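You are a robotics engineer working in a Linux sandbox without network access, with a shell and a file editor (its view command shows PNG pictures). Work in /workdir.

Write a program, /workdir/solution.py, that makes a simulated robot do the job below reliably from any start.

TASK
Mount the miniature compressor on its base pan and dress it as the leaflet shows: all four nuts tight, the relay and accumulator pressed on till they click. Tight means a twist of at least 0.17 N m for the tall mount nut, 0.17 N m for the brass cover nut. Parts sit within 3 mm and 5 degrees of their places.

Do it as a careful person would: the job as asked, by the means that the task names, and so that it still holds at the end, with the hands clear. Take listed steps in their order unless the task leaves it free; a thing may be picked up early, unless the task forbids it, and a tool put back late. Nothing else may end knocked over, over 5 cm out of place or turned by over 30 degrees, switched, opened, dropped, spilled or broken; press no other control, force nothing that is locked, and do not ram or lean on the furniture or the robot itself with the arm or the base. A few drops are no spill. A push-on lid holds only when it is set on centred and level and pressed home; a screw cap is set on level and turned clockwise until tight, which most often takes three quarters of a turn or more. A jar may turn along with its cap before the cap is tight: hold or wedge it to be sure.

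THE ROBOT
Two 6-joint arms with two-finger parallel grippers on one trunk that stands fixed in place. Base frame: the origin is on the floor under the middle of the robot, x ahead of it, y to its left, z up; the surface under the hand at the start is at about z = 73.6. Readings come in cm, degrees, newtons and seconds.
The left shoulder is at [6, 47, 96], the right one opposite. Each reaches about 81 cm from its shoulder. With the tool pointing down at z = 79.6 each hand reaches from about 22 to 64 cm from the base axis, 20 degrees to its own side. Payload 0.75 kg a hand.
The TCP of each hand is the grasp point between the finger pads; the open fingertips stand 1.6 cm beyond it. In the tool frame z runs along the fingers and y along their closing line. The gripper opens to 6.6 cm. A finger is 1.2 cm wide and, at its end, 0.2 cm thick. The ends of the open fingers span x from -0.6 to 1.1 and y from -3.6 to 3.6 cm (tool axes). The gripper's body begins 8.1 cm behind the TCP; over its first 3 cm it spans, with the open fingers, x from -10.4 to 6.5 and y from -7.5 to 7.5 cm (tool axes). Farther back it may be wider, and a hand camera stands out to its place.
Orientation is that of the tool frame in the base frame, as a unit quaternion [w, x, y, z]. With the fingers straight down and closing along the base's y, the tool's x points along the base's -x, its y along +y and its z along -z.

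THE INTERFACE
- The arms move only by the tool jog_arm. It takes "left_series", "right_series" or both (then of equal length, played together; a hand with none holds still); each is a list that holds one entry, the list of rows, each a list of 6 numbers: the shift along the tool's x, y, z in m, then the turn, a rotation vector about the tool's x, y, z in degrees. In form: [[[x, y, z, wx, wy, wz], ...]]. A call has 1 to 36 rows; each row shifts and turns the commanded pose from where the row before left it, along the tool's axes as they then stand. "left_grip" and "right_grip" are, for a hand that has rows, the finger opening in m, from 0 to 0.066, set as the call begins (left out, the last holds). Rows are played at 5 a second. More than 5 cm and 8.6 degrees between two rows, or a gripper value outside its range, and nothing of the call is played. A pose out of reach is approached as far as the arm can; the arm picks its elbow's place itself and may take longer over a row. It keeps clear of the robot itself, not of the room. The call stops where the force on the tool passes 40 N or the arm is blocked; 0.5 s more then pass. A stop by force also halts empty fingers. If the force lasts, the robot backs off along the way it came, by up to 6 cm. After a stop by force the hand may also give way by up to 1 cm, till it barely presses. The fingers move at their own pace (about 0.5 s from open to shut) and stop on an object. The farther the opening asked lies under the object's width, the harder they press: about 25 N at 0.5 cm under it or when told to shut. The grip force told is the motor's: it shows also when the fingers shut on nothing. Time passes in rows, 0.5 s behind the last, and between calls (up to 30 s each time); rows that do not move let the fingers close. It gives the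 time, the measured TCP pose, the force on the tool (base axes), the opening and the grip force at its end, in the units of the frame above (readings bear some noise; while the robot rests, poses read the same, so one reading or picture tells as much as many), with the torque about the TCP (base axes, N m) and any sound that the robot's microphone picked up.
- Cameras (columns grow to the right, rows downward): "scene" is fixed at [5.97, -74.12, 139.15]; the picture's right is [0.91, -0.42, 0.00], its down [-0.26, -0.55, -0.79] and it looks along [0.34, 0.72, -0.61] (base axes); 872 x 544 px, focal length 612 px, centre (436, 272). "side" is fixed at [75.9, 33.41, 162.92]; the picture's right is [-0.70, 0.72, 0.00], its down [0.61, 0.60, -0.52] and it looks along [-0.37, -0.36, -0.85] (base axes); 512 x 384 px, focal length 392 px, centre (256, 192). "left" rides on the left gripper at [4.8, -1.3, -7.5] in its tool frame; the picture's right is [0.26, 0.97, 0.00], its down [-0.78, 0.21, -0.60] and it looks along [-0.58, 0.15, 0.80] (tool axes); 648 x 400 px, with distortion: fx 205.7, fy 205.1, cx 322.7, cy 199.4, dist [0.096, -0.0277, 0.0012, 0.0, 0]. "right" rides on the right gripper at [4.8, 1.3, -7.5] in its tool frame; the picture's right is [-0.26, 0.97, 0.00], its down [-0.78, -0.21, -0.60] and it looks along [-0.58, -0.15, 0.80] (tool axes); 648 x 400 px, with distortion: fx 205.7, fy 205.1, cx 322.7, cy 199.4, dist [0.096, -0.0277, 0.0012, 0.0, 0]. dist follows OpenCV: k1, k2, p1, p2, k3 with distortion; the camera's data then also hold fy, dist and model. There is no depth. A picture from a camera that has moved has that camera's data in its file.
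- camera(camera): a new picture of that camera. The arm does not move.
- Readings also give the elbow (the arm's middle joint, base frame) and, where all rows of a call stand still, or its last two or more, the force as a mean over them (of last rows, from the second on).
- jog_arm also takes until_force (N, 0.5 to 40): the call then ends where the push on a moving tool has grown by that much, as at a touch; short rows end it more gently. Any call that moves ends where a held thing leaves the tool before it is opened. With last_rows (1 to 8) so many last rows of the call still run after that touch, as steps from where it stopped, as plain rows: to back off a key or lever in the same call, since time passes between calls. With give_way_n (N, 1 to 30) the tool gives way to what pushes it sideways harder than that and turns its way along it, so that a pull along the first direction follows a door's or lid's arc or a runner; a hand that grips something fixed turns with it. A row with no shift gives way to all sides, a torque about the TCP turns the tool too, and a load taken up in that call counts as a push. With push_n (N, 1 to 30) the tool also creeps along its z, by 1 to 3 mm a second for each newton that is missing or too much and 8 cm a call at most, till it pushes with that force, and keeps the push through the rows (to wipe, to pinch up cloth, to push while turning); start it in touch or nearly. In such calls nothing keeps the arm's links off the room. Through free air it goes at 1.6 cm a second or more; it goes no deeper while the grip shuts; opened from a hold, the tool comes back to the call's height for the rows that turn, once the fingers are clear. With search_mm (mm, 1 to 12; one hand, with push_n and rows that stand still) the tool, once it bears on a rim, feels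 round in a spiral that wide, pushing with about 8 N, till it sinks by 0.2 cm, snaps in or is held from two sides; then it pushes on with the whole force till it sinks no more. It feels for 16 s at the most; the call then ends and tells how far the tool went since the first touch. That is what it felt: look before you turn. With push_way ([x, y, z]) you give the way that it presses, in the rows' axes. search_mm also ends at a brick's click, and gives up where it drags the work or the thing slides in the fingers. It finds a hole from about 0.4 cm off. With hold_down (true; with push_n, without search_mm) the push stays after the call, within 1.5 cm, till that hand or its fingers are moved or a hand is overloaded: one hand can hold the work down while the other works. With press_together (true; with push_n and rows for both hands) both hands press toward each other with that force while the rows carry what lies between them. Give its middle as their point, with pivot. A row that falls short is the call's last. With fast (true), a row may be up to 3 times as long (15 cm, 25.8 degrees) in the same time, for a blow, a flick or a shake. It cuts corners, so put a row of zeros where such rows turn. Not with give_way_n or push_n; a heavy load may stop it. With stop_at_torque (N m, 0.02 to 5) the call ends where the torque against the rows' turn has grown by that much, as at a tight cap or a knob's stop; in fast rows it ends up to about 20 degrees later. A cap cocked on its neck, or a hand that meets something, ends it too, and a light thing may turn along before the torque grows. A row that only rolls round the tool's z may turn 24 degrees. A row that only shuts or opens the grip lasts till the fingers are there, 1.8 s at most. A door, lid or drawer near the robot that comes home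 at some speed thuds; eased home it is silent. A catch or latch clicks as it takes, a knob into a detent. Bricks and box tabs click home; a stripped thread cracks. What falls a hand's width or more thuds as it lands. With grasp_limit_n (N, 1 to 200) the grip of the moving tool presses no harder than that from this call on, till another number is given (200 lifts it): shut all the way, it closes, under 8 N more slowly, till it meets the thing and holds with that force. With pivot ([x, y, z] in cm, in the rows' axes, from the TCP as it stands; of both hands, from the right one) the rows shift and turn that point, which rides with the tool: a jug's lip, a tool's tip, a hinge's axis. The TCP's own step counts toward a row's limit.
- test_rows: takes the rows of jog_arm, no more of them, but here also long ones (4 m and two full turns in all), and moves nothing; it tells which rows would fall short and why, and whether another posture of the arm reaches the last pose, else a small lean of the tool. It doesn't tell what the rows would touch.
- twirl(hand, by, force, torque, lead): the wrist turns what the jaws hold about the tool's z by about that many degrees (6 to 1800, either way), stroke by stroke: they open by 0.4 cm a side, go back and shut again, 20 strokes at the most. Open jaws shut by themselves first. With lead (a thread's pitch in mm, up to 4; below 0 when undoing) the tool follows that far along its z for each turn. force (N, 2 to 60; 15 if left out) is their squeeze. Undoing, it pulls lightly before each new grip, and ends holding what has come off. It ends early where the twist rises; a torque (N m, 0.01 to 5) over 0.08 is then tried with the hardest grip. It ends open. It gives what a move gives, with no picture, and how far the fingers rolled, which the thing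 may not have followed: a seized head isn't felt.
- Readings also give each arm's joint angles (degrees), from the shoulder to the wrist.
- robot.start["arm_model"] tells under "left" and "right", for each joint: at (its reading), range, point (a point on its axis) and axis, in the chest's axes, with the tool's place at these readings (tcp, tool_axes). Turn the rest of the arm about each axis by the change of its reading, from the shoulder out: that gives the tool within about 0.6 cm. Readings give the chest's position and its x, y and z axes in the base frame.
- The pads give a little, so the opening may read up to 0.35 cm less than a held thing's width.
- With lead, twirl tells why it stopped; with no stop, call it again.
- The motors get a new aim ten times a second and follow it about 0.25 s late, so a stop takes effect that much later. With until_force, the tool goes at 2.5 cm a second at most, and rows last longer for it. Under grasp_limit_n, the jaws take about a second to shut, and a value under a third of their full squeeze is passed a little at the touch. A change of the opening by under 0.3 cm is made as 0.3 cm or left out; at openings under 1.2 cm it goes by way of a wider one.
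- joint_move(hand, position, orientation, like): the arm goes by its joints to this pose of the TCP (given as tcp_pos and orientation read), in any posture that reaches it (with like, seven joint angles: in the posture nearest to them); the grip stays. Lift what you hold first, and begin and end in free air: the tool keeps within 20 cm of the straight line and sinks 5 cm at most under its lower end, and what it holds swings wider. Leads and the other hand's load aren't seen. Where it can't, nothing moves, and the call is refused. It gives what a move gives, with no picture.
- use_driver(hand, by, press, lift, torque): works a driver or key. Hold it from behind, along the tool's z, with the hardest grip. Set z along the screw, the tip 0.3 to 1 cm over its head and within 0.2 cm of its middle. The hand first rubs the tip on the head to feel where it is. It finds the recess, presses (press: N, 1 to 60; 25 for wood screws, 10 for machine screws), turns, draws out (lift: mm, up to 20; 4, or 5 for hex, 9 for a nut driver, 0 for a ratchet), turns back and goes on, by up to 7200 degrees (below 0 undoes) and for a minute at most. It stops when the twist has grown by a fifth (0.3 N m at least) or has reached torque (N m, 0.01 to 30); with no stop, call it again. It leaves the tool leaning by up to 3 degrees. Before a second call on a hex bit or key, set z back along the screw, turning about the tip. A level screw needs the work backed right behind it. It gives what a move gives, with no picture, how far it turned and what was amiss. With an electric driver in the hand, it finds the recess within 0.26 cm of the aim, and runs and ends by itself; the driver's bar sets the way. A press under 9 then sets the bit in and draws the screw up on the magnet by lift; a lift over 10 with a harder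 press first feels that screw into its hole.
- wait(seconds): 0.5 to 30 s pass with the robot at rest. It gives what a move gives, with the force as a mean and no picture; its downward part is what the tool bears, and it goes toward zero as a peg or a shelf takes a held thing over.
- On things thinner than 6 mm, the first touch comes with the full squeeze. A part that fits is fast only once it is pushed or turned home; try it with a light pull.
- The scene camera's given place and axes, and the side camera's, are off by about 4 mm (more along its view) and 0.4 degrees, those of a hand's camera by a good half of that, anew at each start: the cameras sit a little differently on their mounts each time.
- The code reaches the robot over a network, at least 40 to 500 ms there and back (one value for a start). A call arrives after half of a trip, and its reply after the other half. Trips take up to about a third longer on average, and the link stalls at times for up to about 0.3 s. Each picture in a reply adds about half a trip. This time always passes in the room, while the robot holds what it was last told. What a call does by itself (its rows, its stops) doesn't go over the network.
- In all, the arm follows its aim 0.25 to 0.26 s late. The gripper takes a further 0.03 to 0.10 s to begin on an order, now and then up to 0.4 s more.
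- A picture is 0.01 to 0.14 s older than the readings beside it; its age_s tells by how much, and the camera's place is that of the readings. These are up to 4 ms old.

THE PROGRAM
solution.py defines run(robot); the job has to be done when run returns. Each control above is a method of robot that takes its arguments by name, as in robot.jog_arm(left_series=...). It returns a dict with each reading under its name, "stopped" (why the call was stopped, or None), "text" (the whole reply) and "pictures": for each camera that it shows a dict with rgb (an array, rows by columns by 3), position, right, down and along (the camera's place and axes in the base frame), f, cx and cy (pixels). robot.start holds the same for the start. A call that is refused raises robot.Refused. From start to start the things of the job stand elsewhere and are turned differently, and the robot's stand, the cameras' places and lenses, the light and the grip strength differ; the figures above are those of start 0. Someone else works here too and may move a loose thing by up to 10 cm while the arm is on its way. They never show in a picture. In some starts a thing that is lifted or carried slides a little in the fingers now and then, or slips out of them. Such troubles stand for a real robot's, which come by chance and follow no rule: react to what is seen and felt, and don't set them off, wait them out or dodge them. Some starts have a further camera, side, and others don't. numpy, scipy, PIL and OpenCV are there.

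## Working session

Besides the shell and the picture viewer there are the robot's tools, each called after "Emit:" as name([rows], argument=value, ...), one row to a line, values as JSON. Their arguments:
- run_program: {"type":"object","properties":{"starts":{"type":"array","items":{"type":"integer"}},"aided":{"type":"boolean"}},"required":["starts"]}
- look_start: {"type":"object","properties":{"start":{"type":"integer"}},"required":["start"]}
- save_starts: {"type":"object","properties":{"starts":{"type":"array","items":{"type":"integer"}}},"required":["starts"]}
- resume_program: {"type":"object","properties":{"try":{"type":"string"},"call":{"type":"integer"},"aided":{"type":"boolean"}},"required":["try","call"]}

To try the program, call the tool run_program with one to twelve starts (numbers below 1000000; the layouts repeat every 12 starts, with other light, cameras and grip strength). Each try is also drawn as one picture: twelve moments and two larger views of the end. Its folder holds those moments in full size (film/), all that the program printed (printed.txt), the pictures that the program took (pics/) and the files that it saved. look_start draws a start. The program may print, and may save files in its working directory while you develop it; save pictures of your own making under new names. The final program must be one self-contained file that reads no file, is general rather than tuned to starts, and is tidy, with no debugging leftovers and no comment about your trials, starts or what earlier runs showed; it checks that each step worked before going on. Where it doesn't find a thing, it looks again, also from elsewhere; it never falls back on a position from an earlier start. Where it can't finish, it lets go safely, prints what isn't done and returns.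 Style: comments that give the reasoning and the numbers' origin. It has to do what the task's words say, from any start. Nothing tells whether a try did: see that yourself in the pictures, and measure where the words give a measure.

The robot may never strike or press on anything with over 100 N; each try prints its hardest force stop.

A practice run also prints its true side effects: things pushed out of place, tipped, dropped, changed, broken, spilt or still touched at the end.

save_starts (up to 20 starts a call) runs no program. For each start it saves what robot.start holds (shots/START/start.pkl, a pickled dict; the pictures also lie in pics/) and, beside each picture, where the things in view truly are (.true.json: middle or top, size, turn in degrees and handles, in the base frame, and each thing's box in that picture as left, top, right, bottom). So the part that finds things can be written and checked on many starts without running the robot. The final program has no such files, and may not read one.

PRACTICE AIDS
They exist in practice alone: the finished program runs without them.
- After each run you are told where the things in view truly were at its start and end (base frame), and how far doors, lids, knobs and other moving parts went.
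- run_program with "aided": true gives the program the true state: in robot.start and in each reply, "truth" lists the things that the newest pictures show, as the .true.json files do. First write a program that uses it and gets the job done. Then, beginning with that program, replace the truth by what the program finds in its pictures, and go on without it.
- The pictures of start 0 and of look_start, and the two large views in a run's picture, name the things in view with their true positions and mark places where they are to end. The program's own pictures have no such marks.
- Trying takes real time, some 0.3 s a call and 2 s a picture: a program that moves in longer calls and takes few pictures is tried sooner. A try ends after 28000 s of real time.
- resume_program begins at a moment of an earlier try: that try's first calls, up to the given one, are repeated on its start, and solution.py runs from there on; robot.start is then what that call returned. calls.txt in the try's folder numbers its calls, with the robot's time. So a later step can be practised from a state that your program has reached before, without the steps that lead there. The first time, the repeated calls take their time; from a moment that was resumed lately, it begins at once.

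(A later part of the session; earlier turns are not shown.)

Emit:
run_program(starts=[84,85,86,87,88,89,90,91,92,93,94,95])

```text
start 84: the program ran to its end; ended at 3425 s after 1682 calls; force stops 0; side effects: none; picture: runs/041_start84/film.png
truly, at the start (base frame, cm): miniature compressor middle [51.1, -28.5, 81.6], turned -88.0 degrees; black rubber mount middle [30.2, 25.6, 76.6], turned -34.0 degrees; red rubber bush middle [43.9, 14.4, 76.5], turned 11.0 degrees; black rubber mount middle [58.2, 29.5, 76.6], turned -3.0 degrees; red rubber bush middle [49.7, 14.7, 76.5], turned 34.0 degrees; black rubber mount middle [52.3, 26.2, 76.6], turned -98.0 degrees; red rubber bush middle [30.9, 3.9, 76.5], turned -71.0 degrees; overload protector middle [42.5, -41.7, 75.7], turned -10.0 degrees; round terminal cover middle [32.5, -15.8, 77.2], turned -72.0 degrees; tall mount nut middle [36.7, 18.6, 77.0], turned -179.0 degrees; tall mount nut middle [41.9, 33.1, 76.1], turned 16.0 degrees; tall mount nut middle [60.7, 22.0, 76.0], turned -89.0 degrees; suction accumulator middle [34.0, -39.7, 77.3], turned 59.0 degrees; blue start relay middle [58.1, 14.9, 76.8], turned -127.0 degrees; brass cover nut middle [29.5, -26.8, 76.0], turned 106.0 degrees; beige kit board middle [45.0, -4.2, 76.0], turned -88.0 degrees
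truly, at the end (base frame, cm): miniature compressor middle [44.2, -8.5, 84.6], turned -92.0 degrees; black rubber mount middle [39.4, -2.1, 77.8], turned -157.0 degrees; red rubber bush middle [39.4, -2.1, 79.8], turned -16.0 degrees; black rubber mount middle [39.0, -14.6, 77.8], turned 13.0 degrees; red rubber bush middle [39.0, -14.5, 79.8], turned 44.0 degrees; black rubber mount middle [50.0, -8.7, 77.8], turned -137.0 degrees; red rubber bush middle [50.1, -8.6, 79.8], turned -107.0 degrees; overload protector middle [42.8, -10.0, 87.6], turned 5.0 degrees; round terminal cover middle [42.9, -8.4, 88.0], turned -95.0 degrees; tall mount nut middle [39.1, -14.6, 81.9], turned -147.0 degrees; tall mount nut middle [50.0, -8.7, 81.9], turned 45.0 degrees; tall mount nut middle [39.4, -2.1, 81.9], turned 34.0 degrees; suction accumulator middle [37.7, -8.3, 85.3], turned 123.0 degrees; blue start relay middle [43.0, -7.0, 87.6], turned -154.0 degrees; brass cover nut middle [42.9, -8.5, 90.3], turned -55.0 degrees; folded work shirt middle [49.6, -61.5, 77.8], turned -87.0 degrees
Step 1 of 15: the rubber mount is in place.
Step 2 of 15: the rubber mount is in place.
Step 3 of 15: the rubber mount is in place.
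Step 4 of 15: the compressor is in place.
Step 5 of 15: the red bush is in place.
Step 6 of 15: the red bush is in place.
Step 7 of 15: the red bush is in place.
Step 8 of 15: the tall nut is in place.
Step 9 of 15: the tall nut is in place.
Step 10 of 15: the tall nut is in place.
Step 11 of 15: the accumulator is in place.
Step 12 of 15: the protector is in place.
Step 13 of 15: the relay is in place.
Step 14 of 15: the cover is in place.
Step 15 of 15: the brass nut is in place.
The compressor is mounted and dressed.

start 85: the program ran to its end; ended at 4587 s after 2162 calls; force stops 2, the hardest at 42 N; side effects: none; picture: runs/041_start85/film.png
truly, at the start (base frame, cm): miniature compressor middle [66.5, -24.5, 81.2], turned -79.0 degrees; black rubber mount middle [56.8, 25.2, 76.2], turned -173.0 degrees; red rubber bush middle [39.7, 26.8, 76.1], turned 148.0 degrees; black rubber mount middle [57.5, 16.5, 76.2], turned 96.0 degrees; red rubber bush middle [48.1, 33.0, 76.1], turned -131.0 degrees; black rubber mount middle [63.8, 18.4, 76.2], turned -166.0 degrees; red rubber bush middle [65.3, 24.5, 76.1], turned 41.0 degrees; overload protector middle [43.1, -25.0, 75.4], turned 82.0 degrees; round terminal cover middle [50.4, -35.8, 76.8], turned 159.0 degrees; tall mount nut middle [53.4, 35.7, 75.7], turned -14.0 degrees; tall mount nut middle [64.1, 33.0, 76.6], turned -28.0 degrees; tall mount nut middle [49.4, 20.8, 76.6], turned 90.0 degrees; suction accumulator middle [44.8, -7.0, 76.9], turned 0.0 degrees; blue start relay middle [36.8, 16.2, 75.5], turned 117.0 degrees; brass cover nut middle [41.8, -15.6, 75.2], turned -165.0 degrees; beige kit board middle [56.7, -1.5, 75.6], turned -79.0 degrees
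truly, at the end (base frame, cm): miniature compressor middle [45.1, 11.6, 84.1], turned -98.0 degrees; black rubber mount middle [39.3, 6.2, 77.4], turned 125.0 degrees; red rubber bush middle [39.2, 6.2, 79.4], turned -172.0 degrees; black rubber mount middle [50.9, 10.8, 77.4], turned 66.0 degrees; red rubber bush middle [50.9, 10.8, 79.4], turned -110.0 degrees; black rubber mount middle [41.1, 18.6, 77.4], turned 126.0 degrees; red rubber bush middle [41.1, 18.5, 79.4], turned -24.0 degrees; overload protector middle [43.6, 10.3, 87.1], turned 39.0 degrees; round terminal cover middle [43.9, 11.8, 87.6], turned -41.0 degrees; tall mount nut middle [39.3, 6.2, 81.5], turned 76.0 degrees; tall mount nut middle [41.1, 18.6, 81.5], turned 86.0 degrees; tall mount nut middle [50.9, 10.8, 81.5], turned -138.0 degrees; suction accumulator middle [38.6, 12.5, 84.8], turned -125.0 degrees; blue start relay middle [44.0, 13.2, 87.2], turned -116.0 degrees; brass cover nut middle [43.8, 11.8, 89.9], turned -58.0 degrees; short return bend middle [61.8, 54.2, 77.2], turned -79.0 degrees
Step 1 of 15: the rubber mount is in place.
Step 2 of 15: the rubber mount is in place.
Step 3 of 15: the rubber mount is in place.
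Step 4 of 15: the compressor is in place.
Step 5 of 15: the red bush is in place.
Step 6 of 15: the red bush is in place.
Step 7 of 15: the red bush is in place.
Step 8 of 15: the tall nut is in place.
Step 9 of 15: the tall nut is in place.
Step 10 of 15: the tall nut is in place.
Step 11 of 15: the accumulator is in place.
Step 12 of 15: the protector is in place.
Step 13 of 15: the relay is in place.
Step 14 of 15: the cover is in place.
Step 15 of 15: the brass nut is in place.
The compressor is mounted and dressed.

start 86: the program ran to its end; ended at 3339 s after 1657 calls; force stops 0; side effects: none; picture: runs/041_start86/film.png
truly, at the start (base frame, cm): miniature compressor middle [60.1, -33.5, 80.9], turned 107.0 degrees; black rubber mount middle [36.3, 8.9, 75.5], turned 174.0 degrees; red rubber bush middle [36.6, 25.6, 75.9], turned -62.0 degrees; black rubber mount middle [58.8, 18.5, 76.0], turned -67.0 degrees; red rubber bush middle [50.3, 20.4, 75.9], turned 87.0 degrees; black rubber mount middle [47.7, 12.0, 76.0], turned 124.0 degrees; red rubber bush middle [43.4, 9.2, 75.9], turned 20.0 degrees; overload protector middle [38.9, -32.0, 75.2], turned -85.0 degrees; round terminal cover middle [47.5, -37.5, 76.6], turned 97.0 degrees; tall mount nut middle [65.1, 30.6, 75.5], turned 3.0 degrees; tall mount nut middle [52.7, 12.2, 76.4], turned -56.0 degrees; tall mount nut middle [59.7, 10.8, 76.4], turned 105.0 degrees; suction accumulator middle [45.0, -31.4, 76.7], turned 88.0 degrees; blue start relay middle [45.0, 32.9, 75.2], turned -18.0 degrees; brass cover nut middle [45.6, -19.9, 75.9], turned 38.0 degrees; base pan middle [57.9, -6.1, 77.9], turned -83.0 degrees
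truly, at the end (base frame, cm): miniature compressor middle [47.5, -14.4, 83.9], turned -84.0 degrees; black rubber mount middle [53.3, -13.9, 77.2], turned -157.0 degrees; red rubber bush middle [43.2, -21.1, 79.1], turned -44.0 degrees; black rubber mount middle [43.1, -21.1, 77.2], turned 177.0 degrees; red rubber bush middle [41.9, -8.6, 79.1], turned -16.0 degrees; black rubber mount middle [42.0, -8.7, 77.2], turned 52.0 degrees; red rubber bush middle [53.3, -13.9, 79.1], turned -58.0 degrees; overload protector middle [46.3, -16.0, 86.9], turned -29.0 degrees; round terminal cover middle [46.3, -14.5, 87.3], turned 116.0 degrees; tall mount nut middle [53.3, -13.9, 81.2], turned 123.0 degrees; tall mount nut middle [43.1, -21.1, 81.2], turned 27.0 degrees; tall mount nut middle [42.0, -8.7, 81.2], turned -179.0 degrees; suction accumulator middle [41.0, -15.1, 84.6], turned 118.0 degrees; blue start relay middle [46.0, -13.1, 86.9], turned 161.0 degrees; short return bend middle [62.3, 54.6, 76.9], turned -83.0 degrees; short return bend middle [63.2, 47.1, 76.9], turned -83.0 degrees
Step 1 of 15: the rubber mount is in place.
Step 2 of 15: the rubber mount is in place.
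Step 3 of 15: the rubber mount is in place.
Step 4 of 15: the compressor is in place.
Step 5 of 15: the red bush is in place.
Step 6 of 15: the red bush is in place.
Step 7 of 15: the red bush is in place.
Step 8 of 15: the tall nut is in place.
Step 9 of 15: the tall nut is in place.
Step 10 of 15: the tall nut is in place.
Step 11 of 15: the accumulator is in place.
Step 12 of 15: the protector is in place.
Step 13 of 15: the relay is in place.
Step 14 of 15: the cover is in place.
Step 15 of 15: the brass nut is in place.
The compressor is mounted and dressed.

start 87: the program ran to its end; ended at 4006 s after 1762 calls; force stops 0; side effects: none; picture: runs/041_start87/film.png
truly, at the start (base frame, cm): miniature compressor middle [69.2, -36.8, 81.6], turned -81.0 degrees; black rubber mount middle [39.2, 6.7, 76.6], turned 12.0 degrees; red rubber bush middle [64.9, 20.8, 76.1], turned -120.0 degrees; black rubber mount middle [64.3, 28.8, 76.2], turned 26.0 degrees; red rubber bush middle [56.4, 29.8, 76.0], turned 6.0 degrees; black rubber mount middle [50.5, 23.6, 76.6], turned -147.0 degrees; red rubber bush middle [50.0, 15.8, 76.5], turned -161.0 degrees; overload protector middle [55.9, -43.2, 76.7], turned 159.0 degrees; round terminal cover middle [38.6, -22.2, 77.0], turned 119.0 degrees; tall mount nut middle [36.3, 11.6, 77.0], turned 79.0 degrees; tall mount nut middle [38.5, 25.8, 77.0], turned -38.0 degrees; tall mount nut middle [43.2, 14.0, 77.0], turned 173.0 degrees; suction accumulator middle [42.7, -50.6, 76.4], turned -86.0 degrees; blue start relay middle [33.1, 23.1, 75.9], turned -38.0 degrees; brass cover nut middle [38.1, -29.0, 75.6], turned -77.0 degrees; base pan middle [56.5, -6.4, 78.6], turned -84.0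 degrees
truly, at the end (base frame, cm): miniature compressor middle [48.0, -14.5, 84.6], turned -85.0 degrees; black rubber mount middle [54.0, -14.0, 77.8], turned -55.0 degrees; red rubber bush middle [42.7, -8.7, 79.8], turned 172.0 degrees; black rubber mount middle [43.8, -21.2, 77.8], turned -59.0 degrees; red rubber bush middle [43.8, -21.1, 79.8], turned -70.0 degrees; black rubber mount middle [42.6, -8.8, 77.8], turned -176.0 degrees; red rubber bush middle [53.9, -13.9, 79.8], turned 103.0 degrees; overload protector middle [46.9, -16.0, 87.5], turned -113.0 degrees; round terminal cover middle [46.8, -14.5, 88.0], turned 162.0 degrees; tall mount nut middle [43.8, -21.1, 81.9], turned 129.0 degrees; tall mount nut middle [54.0, -13.9, 81.9], turned -45.0 degrees; tall mount nut middle [42.6, -8.7, 81.9], turned -83.0 degrees; suction accumulator middle [41.5, -15.1, 85.3], turned -52.0 degrees; blue start relay middle [46.6, -13.1, 87.6], turned -75.0 degrees; brass cover nut middle [46.7, -14.6, 90.3], turned 92.0 degrees; short return bend middle [61.2, 54.3, 77.6], turned -84.0 degrees
Step 1 of 15: the rubber mount is in place.
Step 2 of 15: the rubber mount is in place.
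Step 3 of 15: the rubber mount is in place.
Step 4 of 15: the compressor is in place.
Step 5 of 15: the red bush is in place.
Step 6 of 15: the red bush is in place.
Step 7 of 15: the red bush is in place.
Step 8 of 15: the tall nut is in place.
Step 9 of 15: the tall nut is in place.
Trying again, as the tall nut does not get tight.
Step 10 of 15: the tall nut is in place.
Step 11 of 15: the accumulator is in place.
Step 12 of 15: the protector is in place.
Step 13 of 15: the relay is in place.
Step 14 of 15: the cover is in place.
Step 15 of 15: the brass nut is in place.
The compressor is mounted and dressed.

start 88: the program ran to its end; ended at 4345 s after 1828 calls; force stops 0; side effects: accumulator on the floor; terminal cover on the floor; picture: runs/041_start88/film.png
truly, at the start (base frame, cm): miniature compressor middle [46.7, -39.8, 80.6], turned -103.0 degrees; black rubber mount middle [35.5, 2.9, 75.4], turned 4.0 degrees; red rubber bush middle [38.8, 11.8, 75.6], turned 148.0 degrees; black rubber mount middle [58.1, 2.1, 75.7], turned -6.0 degrees; red rubber bush middle [44.4, 21.7, 75.6], turned -146.0 degrees; black rubber mount middle [58.3, 18.2, 75.7], turned -54.0 degrees; red rubber bush middle [62.4, 6.8, 75.6], turned -81.0 degrees; overload protector middle [33.0, -34.7, 75.8], turned -167.0 degrees; round terminal cover middle [25.2, -37.5, 76.0], turned -169.0 degrees; tall mount nut middle [51.1, 10.4, 76.1], turned -115.0 degrees; tall mount nut middle [64.4, 17.6, 76.1], turned -81.0 degrees; tall mount nut middle [39.2, -4.5, 76.1], turned 156.0 degrees; suction accumulator middle [28.5, -22.9, 76.0], turned 165.0 degrees; blue start relay middle [42.6, 16.9, 75.9], turned -129.0 degrees; brass cover nut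 middle [37.2, -36.1, 75.6], turned 166.0 degrees; beige kit board middle [47.2, -14.8, 75.1], turned -103.0 degrees
truly, at the end (base frame, cm): miniature compressor middle [48.3, -17.1, 83.7], turned -109.0 degrees; black rubber mount middle [45.6, -9.6, 77.0], turned -124.0 degrees; red rubber bush middle [45.7, -9.6, 79.0], turned 47.0 degrees; black rubber mount middle [53.9, -19.0, 77.0], turned -8.0 degrees; red rubber bush middle [41.7, -21.4, 79.0], turned 178.0 degrees; black rubber mount middle [41.6, -21.5, 77.0], turned -142.0 degrees; red rubber bush middle [53.9, -18.9, 79.0], turned 151.0 degrees; overload protector middle [24.0, -44.1, 75.8], turned 140.0 degrees; round terminal cover middle [-158.1, 41.1, 2.8], turned -39.0 degrees; tall mount nut middle [41.7, -21.5, 81.1], turned -31.0 degrees; tall mount nut middle [63.9, 17.0, 76.1], turned -83.0 degrees; tall mount nut middle [46.6, -49.6, 75.2], turned 91.0 degrees; suction accumulator middle [18.4, -17.9, 1.5], turned -17.0 degrees; blue start relay middle [42.0, 17.5, 75.9], turned -134.0 degrees; brass cover nut middle [34.4, -35.3, 75.7], turned 157.0 degrees; folded work shirt middle [36.7, -71.3, 76.8], turned -102.0 degrees
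Step 1 of 15: the rubber mount is in place.
Step 2 of 15: the rubber mount is in place.
Step 3 of 15: the rubber mount is in place.
Step 4 of 15: the compressor is in place.
Step 5 of 15: the red bush is in place.
Step 6 of 15: the red bush is in place.
Step 7 of 15: the red bush is in place.
Step 8 of 15: the tall nut is in place.
Trying again, as the tall nut is not in the fingers.
Trying again, as the tall nut has slid in the fingers.
Trying again, as the right hand was stopped on its way.
Trying again, as the tall nut is not in the fingers.
Trying again, as the tall nut is not in the fingers.
Stopped, as the right hand was stopped on its way.
Trying again, as the right hand was stopped on its way.
Not mounted: tall nut, tall nut, accumulator, protector, relay, cover, brass nut.

start 89: the program ran to its end; ended at 4764 s after 2326 calls; force stops 1, the hardest at 45 N; side effects: none; picture: runs/041_start89/film.png
truly, at the start (base frame, cm): miniature compressor middle [64.3, -24.2, 81.5], turned -79.0 degrees; black rubber mount middle [37.0, 32.8, 76.3], turned -130.0 degrees; red rubber bush middle [55.6, 36.6, 76.1], turned -99.0 degrees; black rubber mount middle [58.9, 20.2, 76.6], turned 125.0 degrees; red rubber bush middle [43.8, 29.0, 76.5], turned 154.0 degrees; black rubber mount middle [47.2, 35.6, 76.1], turned -65.0 degrees; red rubber bush middle [43.6, 11.9, 76.5], turned -89.0 degrees; overload protector middle [52.1, -19.0, 76.7], turned -135.0 degrees; round terminal cover middle [46.1, -12.9, 77.2], turned -82.0 degrees; tall mount nut middle [44.4, 22.7, 77.0], turned -106.0 degrees; tall mount nut middle [59.1, 31.3, 77.0], turned -172.0 degrees; tall mount nut middle [34.4, 26.2, 77.0], turned 155.0 degrees;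 suction accumulator middle [50.4, -38.1, 77.2], turned 84.0 degrees; blue start relay middle [37.4, 10.3, 76.7], turned 153.0 degrees; brass cover nut middle [38.1, -1.5, 75.9], turned 99.0 degrees; base pan middle [58.0, 1.1, 78.5], turned -79.0 degrees
truly, at the end (base frame, cm): miniature compressor middle [43.9, 10.2, 84.5], turned -83.0 degrees; black rubber mount middle [38.2, 15.9, 77.8], turned 48.0 degrees; red rubber bush middle [39.7, 3.5, 79.8], turned -158.0 degrees; black rubber mount middle [49.7, 10.9, 77.8], turned 109.0 degrees; red rubber bush middle [49.6, 11.0, 79.8], turned -155.0 degrees; black rubber mount middle [39.8, 3.5, 77.8], turned -53.0 degrees; red rubber bush middle [38.2, 15.9, 79.8], turned -109.0 degrees; overload protector middle [42.8, 8.5, 87.5], turned 14.0 degrees; round terminal cover middle [42.7, 10.1, 88.0], turned -103.0 degrees; tall mount nut middle [38.2, 15.9, 81.9], turned 21.0 degrees; tall mount nut middle [39.7, 3.5, 81.9], turned -129.0 degrees; tall mount nut middle [49.7, 11.0, 81.9], turned -70.0 degrees; suction accumulator middle [37.5, 9.4, 85.2], turned -163.0 degrees; blue start relay middle [42.4, 11.5, 87.6], turned 134.0 degrees; brass cover nut middle [42.6, 10.0, 90.3], turned 150.0 degrees; short return bend middle [59.2, 54.5, 77.5], turned -79.0 degrees
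Step 1 of 15: the rubber mount is in place.
Step 2 of 15: the rubber mount is in place.
Step 3 of 15: the rubber mount is in place.
Step 4 of 15: the compressor is in place.
Step 5 of 15: the red bush is in place.
Step 6 of 15: the red bush is in place.
Step 7 of 15: the red bush is in place.
Step 8 of 15: the tall nut is in place.
Step 9 of 15: the tall nut is in place.
Step 10 of 15: the tall nut is in place.
Step 11 of 15: the accumulator is in place.
Step 12 of 15: the protector is in place.
Step 13 of 15: the relay is in place.
Step 14 of 15: the cover is in place.
Step 15 of 15: the brass nut is in place.
The compressor is mounted and dressed.

start 90: the program ran to its end; ended at 4421 s after 1789 calls; force stops 0; side effects: none; picture: runs/041_start90/film.png
truly, at the start (base frame, cm): miniature compressor middle [49.4, -35.7, 80.6], turned -94.0 degrees; black rubber mount middle [32.8, 26.3, 75.3], turned -141.0 degrees; red rubber bush middle [48.6, 26.6, 75.0], turned 175.0 degrees; black rubber mount middle [32.3, 20.6, 75.3], turned 32.0 degrees; red rubber bush middle [38.2, 20.5, 75.6], turned 135.0 degrees; black rubber mount middle [55.9, 6.9, 75.7], turned 140.0 degrees; red rubber bush middle [54.4, 19.1, 75.6], turned 150.0 degrees; overload protector middle [45.6, -23.9, 75.8], turned -148.0 degrees; round terminal cover middle [27.9, -39.4, 76.0], turned -97.0 degrees; tall mount nut middle [64.5, 14.3, 75.1], turned 87.0 degrees; tall mount nut middle [61.7, 19.6, 76.1], turned 70.0 degrees; tall mount nut middle [34.9, 14.1, 76.1], turned 126.0 degrees; suction accumulator middle [34.3, -24.9, 76.4], turned 68.0 degrees; blue start relay middle [38.6, -3.6, 75.9], turned -3.0 degrees; brass cover nut middle [38.6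, -35.3, 75.6], turned -24.0 degrees; base pan middle [50.0, -9.7, 77.7], turned -94.0 degrees
truly, at the end (base frame, cm): miniature compressor middle [47.3, -13.6, 83.6], turned -96.0 degrees; black rubber mount middle [41.8, -19.2, 76.9], turned 175.0 degrees; red rubber bush middle [41.8, -19.2, 78.9], turned -155.0 degrees; black rubber mount middle [43.0, -6.8, 76.9], turned 32.0 degrees; red rubber bush middle [43.0, -6.8, 78.9], turned -166.0 degrees; black rubber mount middle [53.1, -14.1, 76.9], turned 146.0 degrees; red rubber bush middle [53.1, -14.1, 78.9], turned -123.0 degrees; overload protector middle [45.8, -14.9, 86.6], turned -47.0 degrees; round terminal cover middle [46.1, -13.4, 87.1], turned -115.0 degrees; tall mount nut middle [43.0, -6.8, 81.0], turned 126.0 degrees; tall mount nut middle [53.2, -14.1, 81.0], turned 65.0 degrees; tall mount nut middle [41.8, -19.3, 81.0], turned -139.0 degrees; suction accumulator middle [40.8, -12.9, 84.3], turned 72.0 degrees; blue start relay middle [46.2, -12.0, 86.7], turned 63.0 degrees; brass cover nut middle [46.0, -13.4, 89.4], turned 146.0 degrees; folded work shirt middle [44.5, -68.3, 76.9], turned -93.0 degrees
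Step 1 of 15: the rubber mount is in place.
Step 2 of 15: the rubber mount is in place.
Step 3 of 15: the rubber mount is in place.
Step 4 of 15: the compressor is in place.
Step 5 of 15: the red bush is in place.
Step 6 of 15: the red bush is in place.
Step 7 of 15: the red bush is in place.
Step 8 of 15: the tall nut is in place.
Step 9 of 15: the tall nut is in place.
Step 10 of 15: the tall nut is in place.
Step 11 of 15: the accumulator is in place.
Step 12 of 15: the protector is in place.
Trying again, as the relay does not sit in its place.
Step 13 of 15: the relay is in place.
Step 14 of 15: the cover is in place.
Step 15 of 15: the brass nut is in place.
The compressor is mounted and dressed.

start 91: the program ran to its end; ended at 2632 s after 1319 calls; force stops 1, the hardest at 40 N; side effects: none; picture: runs/041_start91/film.png
truly, at the start (base frame, cm): miniature compressor middle [41.6, -39.4, 81.2], turned -96.0 degrees; black rubber mount middle [42.7, 4.0, 76.2], turned 0.0 degrees; red rubber bush middle [50.5, 14.3, 76.1], turned -109.0 degrees; black rubber mount middle [48.6, 23.5, 75.8], turned -47.0 degrees; red rubber bush middle [43.5, 18.9, 76.1], turned 150.0 degrees; black rubber mount middle [35.4, 6.4, 75.9], turned -133.0 degrees; red rubber bush middle [56.0, 2.6, 76.1], turned -103.0 degrees; overload protector middle [22.6, -36.1, 75.4], turned 17.0 degrees; round terminal cover middle [22.8, -44.9, 76.5], turned 163.0 degrees; tall mount nut middle [59.7, 16.0, 76.6], turned -11.0 degrees; tall mount nut middle [40.4, 13.7, 76.6], turned -144.0 degrees; tall mount nut middle [67.7, 13.4, 76.6], turned -30.0 degrees; suction accumulator middle [26.8, -16.0, 76.0], turned 177.0 degrees; blue start relay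 middle [47.8, 5.7, 76.4], turned 105.0 degrees; brass cover nut middle [31.4, -7.6, 75.2], turned 174.0 degrees; beige kit board middle [46.0, -14.2, 75.6], turned -104.0 degrees
truly, at the end (base frame, cm): miniature compressor middle [50.1, -15.3, 84.2], turned -104.0 degrees; black rubber mount middle [56.0, -16.7, 77.4], turned -62.0 degrees; red rubber bush middle [47.0, -8.0, 79.4], turned 121.0 degrees; black rubber mount middle [43.9, -20.1, 77.4], turned 162.0 degrees; red rubber bush middle [43.9, -20.1, 79.4], turned 122.0 degrees; black rubber mount middle [47.0, -7.9, 77.4], turned 136.0 degrees; red rubber bush middle [55.9, -16.8, 79.4], turned 168.0 degrees; overload protector middle [48.6, -16.4, 87.1], turned 106.0 degrees; round terminal cover middle [48.9, -15.0, 87.6], turned -93.0 degrees; tall mount nut middle [47.0, -8.0, 81.5], turned 82.0 degrees; tall mount nut middle [43.9, -20.0, 81.5], turned -32.0 degrees; tall mount nut middle [55.9, -16.7, 81.5], turned 20.0 degrees; suction accumulator middle [43.8, -13.7, 84.9], turned -107.0 degrees; blue start relay middle [49.2, -13.6, 87.2], turned 108.0 degrees; brass cover nut middle [48.9, -15.0, 89.9], turned -1.0 degrees; folded work shirt middle [34.7, -70.5, 77.4], turned -103.0 degrees
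Step 1 of 15: the rubber mount is in place.
Step 2 of 15: the rubber mount is in place.
Step 3 of 15: the rubber mount is in place.
Step 4 of 15: the compressor is in place.
Step 5 of 15: the red bush is in place.
Step 6 of 15: the red bush is in place.
Step 7 of 15: the red bush is in place.
Step 8 of 15: the tall nut is in place.
Step 9 of 15: the tall nut is in place.
Step 10 of 15: the tall nut is in place.
Step 11 of 15: the accumulator is in place.
Step 12 of 15: the protector is in place.
Step 13 of 15: the relay is in place.
Step 14 of 15: the cover is in place.
Step 15 of 15: the brass nut is in place.
The compressor is mounted and dressed.

start 92: the program ran to its end; ended at 7085 s after 2847 calls; force stops 0; side effects: none; picture: runs/041_start92/film.png
truly, at the start (base frame, cm): miniature compressor middle [58.5, -30.3, 81.5], turned -97.0 degrees; black rubber mount middle [76.2, 28.9, 76.1], turned 42.0 degrees; red rubber bush middle [64.4, 15.7, 76.4], turned 105.0 degrees; black rubber mount middle [51.8, 20.2, 76.5], turned -113.0 degrees; red rubber bush middle [69.5, 14.1, 76.4], turned 56.0 degrees; black rubber mount middle [46.9, 27.5, 76.5], turned -89.0 degrees; red rubber bush middle [45.5, 8.6, 76.4], turned -4.0 degrees; overload protector middle [47.3, -32.2, 76.6], turned -101.0 degrees; round terminal cover middle [37.4, -34.6, 77.0], turned 18.0 degrees; tall mount nut middle [60.4, 31.7, 76.0], turned 100.0 degrees; tall mount nut middle [73.1, 19.9, 76.9], turned -174.0 degrees; tall mount nut middle [62.9, 23.0, 76.9], turned 154.0 degrees; suction accumulator middle [45.8, -2.6, 77.2], turned 64.0 degrees; blue start relay middle [42.0, 21.6, 75.8], turned -103.0 degrees; brass cover nut middle [39.3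, -10.3, 75.9], turned 86.0 degrees; beige kit board middle [56.2, -5.3, 75.9], turned -97.0 degrees
truly, at the end (base frame, cm): miniature compressor middle [51.8, 19.4, 84.4], turned -90.0 degrees; black rubber mount middle [46.8, 13.2, 77.7], turned -90.0 degrees; red rubber bush middle [57.6, 19.3, 79.7], turned -166.0 degrees; black rubber mount middle [57.6, 19.4, 77.7], turned 121.0 degrees; red rubber bush middle [46.7, 13.2, 79.7], turned 160.0 degrees; black rubber mount middle [46.8, 25.7, 77.7], turned 114.0 degrees; red rubber bush middle [46.8, 25.6, 79.7], turned 113.0 degrees; overload protector middle [50.5, 18.0, 87.4], turned -72.0 degrees; round terminal cover middle [50.4, 19.5, 87.9], turned -117.0 degrees; tall mount nut middle [57.6, 19.3, 81.8], turned -153.0 degrees; tall mount nut middle [46.8, 25.7, 81.8], turned -57.0 degrees; tall mount nut middle [46.7, 13.2, 81.8], turned -123.0 degrees; suction accumulator middle [45.3, 19.5, 85.1], turned -101.0 degrees; blue start relay middle [50.5, 20.9, 87.5], turned 73.0 degrees; brass cover nut middle [50.5, 19.4, 90.2], turned -69.0 degrees; folded work shirt middle [52.0, -62.7, 77.7], turned -96.0 degrees
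Step 1 of 15: the rubber mount is in place.
Step 2 of 15: the rubber mount is in place.
Step 3 of 15: the rubber mount is in place.
Step 4 of 15: the compressor is in place.
Step 5 of 15: the red bush is in place.
Step 6 of 15: the red bush is in place.
Step 7 of 15: the red bush is in place.
Step 8 of 15: the tall nut is in place.
Step 9 of 15: the tall nut is in place.
Step 10 of 15: the tall nut is in place.
Step 11 of 15: the accumulator is in place.
Step 12 of 15: the protector is in place.
Step 13 of 15: the relay is in place.
Step 14 of 15: the cover is in place.
Step 15 of 15: the brass nut is in place.
The compressor is mounted and dressed.

start 93: the program ran to its end; ended at 3208 s after 1464 calls; force stops 0; side effects: none; picture: runs/041_start93/film.png
truly, at the start (base frame, cm): miniature compressor middle [50.7, -22.5, 81.1], turned 97.0 degrees; black rubber mount middle [28.0, 20.8, 76.2], turned 111.0 degrees; red rubber bush middle [30.7, 14.3, 76.1], turned 41.0 degrees; black rubber mount middle [24.0, 36.5, 75.9], turned 179.0 degrees; red rubber bush middle [47.0, 37.1, 76.1], turned 11.0 degrees; black rubber mount middle [29.5, 32.9, 76.2], turned -90.0 degrees; red rubber bush middle [44.6, 28.8, 76.1], turned -155.0 degrees; overload protector middle [39.1, -14.2, 76.3], turned -145.0 degrees; round terminal cover middle [38.5, -29.9, 76.8], turned -161.0 degrees; tall mount nut middle [51.8, 32.3, 76.6], turned 178.0 degrees; tall mount nut middle [52.6, 20.7, 76.6], turned 29.0 degrees; tall mount nut middle [49.9, 26.8, 76.6], turned 9.0 degrees; suction accumulator middle [33.0, -20.5, 76.9], turned 85.0 degrees; blue start relay middle [34.6, 18.0, 76.3], turned 139.0 degrees; brass cover nut middle [29.8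, -0.6, 76.1], turned -137.0 degrees; beige kit board middle [43.2, 2.3, 75.5], turned -82.0 degrees
truly, at the end (base frame, cm): miniature compressor middle [38.6, -4.3, 84.1], turned -86.0 degrees; black rubber mount middle [44.5, -3.8, 77.4], turned -161.0 degrees; red rubber bush middle [44.5, -3.7, 79.3], turned 116.0 degrees; black rubber mount middle [34.2, -10.7, 77.4], turned -8.0 degrees; red rubber bush middle [34.2, -10.8, 79.3], turned -88.0 degrees; black rubber mount middle [33.3, 1.6, 77.4], turned 153.0 degrees; red rubber bush middle [33.3, 1.7, 79.3], turned 140.0 degrees; overload protector middle [37.4, -5.9, 87.1], turned -92.0 degrees; round terminal cover middle [37.4, -4.3, 87.5], turned -129.0 degrees; tall mount nut middle [44.5, -3.7, 81.4], turned -64.0 degrees; tall mount nut middle [34.2, -10.7, 81.4], turned 170.0 degrees; tall mount nut middle [33.2, 1.7, 81.4], turned 103.0 degrees; suction accumulator middle [32.2, -4.8, 84.8], turned 112.0 degrees; blue start relay middle [37.2, -2.9, 87.1], turned 67.0 degrees; brass cover nut middle [37.3, -4.4, 89.8], turned 16.0 degrees; short return bend middle [50.8, 57.7, 77.1], turned -82.0 degrees
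Step 1 of 15: the rubber mount is in place.
Step 2 of 15: the rubber mount is in place.
Step 3 of 15: the rubber mount is in place.
Step 4 of 15: the compressor is in place.
Step 5 of 15: the red bush is in place.
Step 6 of 15: the red bush is in place.
Step 7 of 15: the red bush is in place.
Step 8 of 15: the tall nut is in place.
Step 9 of 15: the tall nut is in place.
Step 10 of 15: the tall nut is in place.
Step 11 of 15: the accumulator is in place.
Step 12 of 15: the protector is in place.
Step 13 of 15: the relay is in place.
Step 14 of 15: the cover is in place.
Step 15 of 15: the brass nut is in place.
The compressor is mounted and dressed.

start 94: the program ran to its end; ended at 3526 s after 1740 calls; force stops 0; side effects: none; picture: runs/041_start94/film.png
truly, at the start (base frame, cm): miniature compressor middle [47.7, -27.0, 81.5], turned 173.0 degrees; black rubber mount middle [34.6, 5.5, 76.5], turned -178.0 degrees; red rubber bush middle [55.4, 14.5, 76.4], turned 13.0 degrees; black rubber mount middle [35.6, 16.7, 76.1], turned 38.0 degrees; red rubber bush middle [42.2, 32.7, 75.5], turned -19.0 degrees; black rubber mount middle [49.0, 31.0, 76.2], turned 20.0 degrees; red rubber bush middle [37.6, 27.5, 75.5], turned 85.0 degrees; overload protector middle [36.6, -8.1, 76.6], turned -8.0 degrees; round terminal cover middle [28.5, -28.4, 77.1], turned 54.0 degrees; tall mount nut middle [67.4, 22.8, 76.9], turned 72.0 degrees; tall mount nut middle [63.2, 26.8, 76.9], turned 84.0 degrees; tall mount nut middle [47.8, 20.6, 76.9], turned 31.0 degrees; suction accumulator middle [33.6, -16.7, 77.2], turned 44.0 degrees; blue start relay middle [42.9, 16.0, 76.7], turned 67.0 degrees; brass cover nut middle [29.3, -7.2,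 75.5], turned -143.0 degrees; beige kit board middle [46.6, -6.4, 75.9], turned -102.0 degrees
truly, at the end (base frame, cm): miniature compressor middle [47.4, -11.2, 84.5], turned -104.0 degrees; black rubber mount middle [53.2, -12.6, 77.7], turned 151.0 degrees; red rubber bush middle [53.1, -12.6, 79.7], turned 94.0 degrees; black rubber mount middle [44.1, -4.0, 77.7], turned 121.0 degrees; red rubber bush middle [41.1, -16.1, 79.7], turned 11.0 degrees; black rubber mount middle [41.2, -16.1, 77.7], turned -11.0 degrees; red rubber bush middle [44.1, -3.9, 79.7], turned -168.0 degrees; overload protector middle [45.8, -12.2, 87.4], turned 22.0 degrees; round terminal cover middle [46.2, -10.8, 87.9], turned 127.0 degrees; tall mount nut middle [44.1, -4.0, 81.8], turned 173.0 degrees; tall mount nut middle [53.1, -12.6, 81.8], turned 156.0 degrees; tall mount nut middle [41.2, -16.1, 81.8], turned -161.0 degrees; suction accumulator middle [41.1, -9.6, 85.2], turned 67.0 degrees; blue start relay middle [46.5, -9.4, 87.5], turned 53.0 degrees; brass cover nut middle [46.2, -10.8, 90.2], turned 9.0 degrees; folded work shirt middle [37.6, -63.2, 77.7], turned -101.0 degrees
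Step 1 of 15: the rubber mount is in place.
Step 2 of 15: the rubber mount is in place.
Step 3 of 15: the rubber mount is in place.
Step 4 of 15: the compressor is in place.
Step 5 of 15: the red bush is in place.
Step 6 of 15: the red bush is in place.
Step 7 of 15: the red bush is in place.
Step 8 of 15: the tall nut is in place.
Step 9 of 15: the tall nut is in place.
Step 10 of 15: the tall nut is in place.
Step 11 of 15: the accumulator is in place.
Step 12 of 15: the protector is in place.
Step 13 of 15: the relay is in place.
Step 14 of 15: the cover is in place.
Step 15 of 15: the brass nut is in place.
The compressor is mounted and dressed.

start 95: the program ran to its end; ended at 6431 s after 3052 calls; force stops 0; side effects: none; picture: runs/041_start95/film.png
truly, at the start (base frame, cm): miniature compressor middle [70.1, -27.9, 81.5], turned 6.0 degrees; black rubber mount middle [46.0, 15.2, 76.6], turned -9.0 degrees; red rubber bush middle [53.4, 21.9, 76.5], turned 70.0 degrees; black rubber mount middle [57.5, 37.3, 76.2], turned 27.0 degrees; red rubber bush middle [57.3, 31.6, 76.5], turned -77.0 degrees; black rubber mount middle [64.5, 39.4, 76.1], turned -153.0 degrees; red rubber bush middle [64.8, 28.9, 76.5], turned 31.0 degrees; overload protector middle [46.5, -5.8, 76.7], turned 122.0 degrees; round terminal cover middle [51.3, -33.0, 76.8], turned 29.0 degrees; tall mount nut middle [38.6, 15.0, 76.0], turned -75.0 degrees; tall mount nut middle [69.2, 35.8, 76.0], turned 102.0 degrees; tall mount nut middle [65.1, 21.6, 77.0], turned -175.0 degrees; suction accumulator middle [51.1, -21.8, 77.3], turned -45.0 degrees; blue start relay middle [56.0, 27.3, 76.7], turned 25.0 degrees; brass cover nut middle [51.2, -14.5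, 76.5], turned 167.0 degrees; blue coil sensor middle [49.7, 88.1, 77.3], turned 104.0 degrees
truly, at the end (base frame, cm): miniature compressor middle [49.7, 18.5, 84.5], turned -82.0 degrees; black rubber mount middle [55.5, 19.4, 77.8], turned -150.0 degrees; red rubber bush middle [55.5, 19.5, 79.7], turned 123.0 degrees; black rubber mount middle [43.9, 24.1, 77.8], turned -143.0 degrees; red rubber bush middle [45.7, 11.8, 79.7], turned -114.0 degrees; black rubber mount middle [45.7, 11.7, 77.8], turned 80.0 degrees; red rubber bush middle [43.9, 24.0, 79.7], turned 36.0 degrees; overload protector middle [48.7, 16.8, 87.5], turned -140.0 degrees; round terminal cover middle [48.4, 18.2, 87.9], turned -34.0 degrees; tall mount nut middle [45.7, 11.7, 81.8], turned 60.0 degrees; tall mount nut middle [55.5, 19.4, 81.8], turned 12.0 degrees; tall mount nut middle [43.9, 24.0, 81.8], turned -55.0 degrees; suction accumulator middle [43.3, 17.6, 85.2], turned -161.0 degrees; blue start relay middle [48.2, 19.8, 87.5], turned -17.0 degrees; brass cover nut middle [48.4, 18.3, 90.2], turned -87.0 degrees; short return bend middle [61.9, 55.8, 77.5], turned -76.0 degrees
Step 1 of 15: the rubber mount is in place.
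Step 2 of 15: the rubber mount is in place.
Step 3 of 15: the rubber mount is in place.
Step 4 of 15: the compressor is in place.
Step 5 of 15: the red bush is in place.
Step 6 of 15: the red bush is in place.
Step 7 of 15: the red bush is in place.
Step 8 of 15: the tall nut is in place.
Step 9 of 15: the tall nut is in place.
Step 10 of 15: the tall nut is in place.
Step 11 of 15: the accumulator is in place.
Step 12 of 15: the protector is in place.
Step 13 of 15: the relay is in place.
Step 14 of 15: the cover is in place.
Step 15 of 15: the brass nut is in place.
The compressor is mounted and dressed.
```

View /workdir/runs/041_start88/film.png

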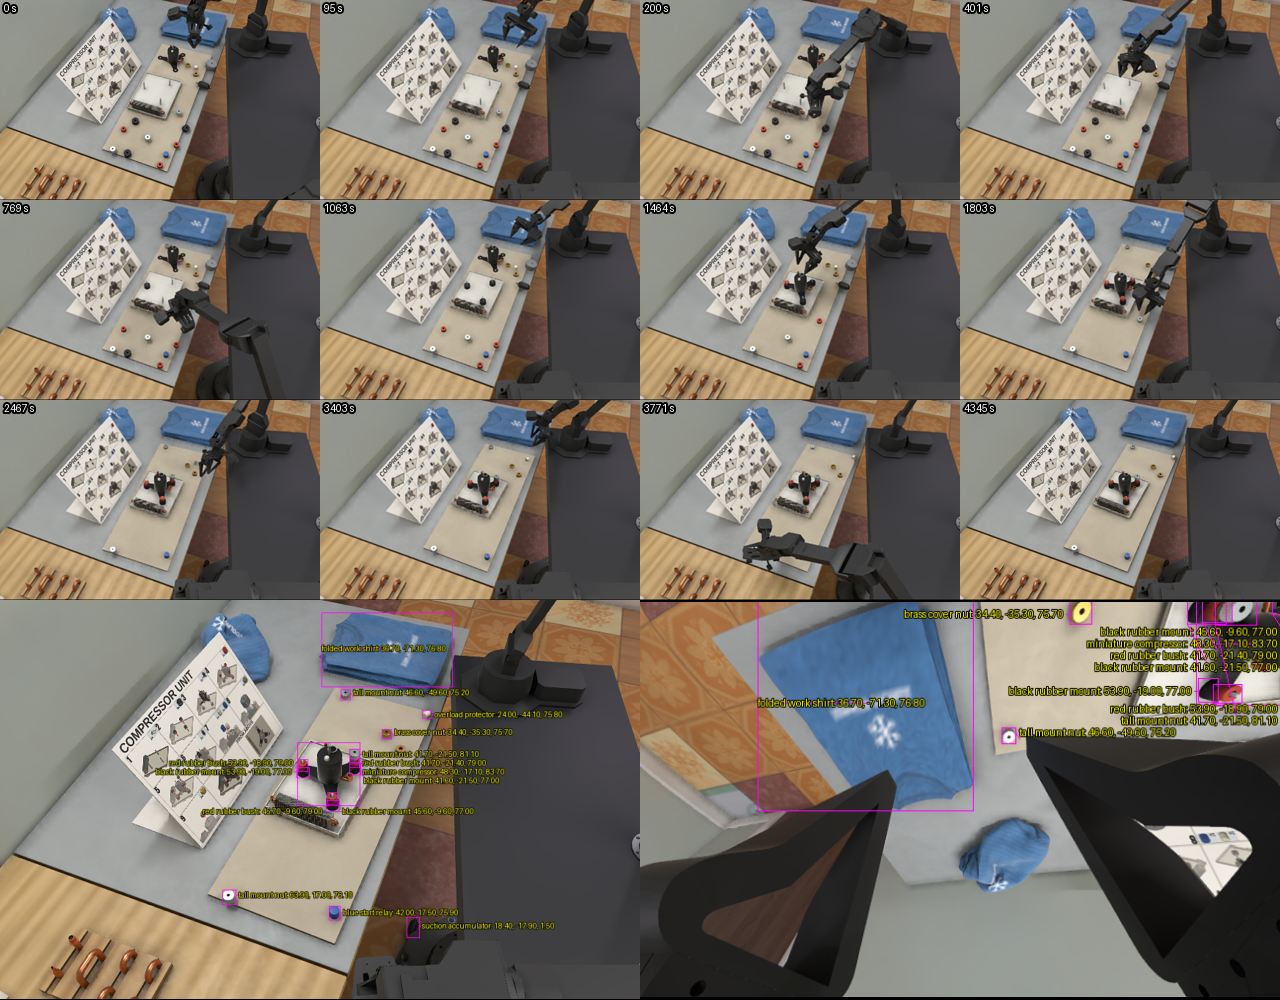

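```bash
cd /workdir && ls runs/041_start88 runs/041_start86/film && ls runs/041_start88/pics | wc -l && sed -n 1,5p runs/041_start88/calls.txt | cut -c1-300 && grep -n -i "stop\|reach\|block" runs/041_start88/calls.txt | grep -v stop_at_torque | cut -c1-260 | head -40
```

```text
runs/041_start86/film:
00_0s.png
01_61s.png
02_123s.png
03_311s.png
04_498s.png
05_778s.png
06_1071s.png
07_1323s.png
08_1629s.png
09_2232s.png
10_2750s.png
11_3339s.png

runs/041_start88:
calls.txt
film
film.png
pics
printed.txt
solution.py
1336
1 1.4 s joint_move
2 3.4 s joint_move
3 6.4 s jog_arm
4 6.7 s camera
5 9.9 s jog_arm
```

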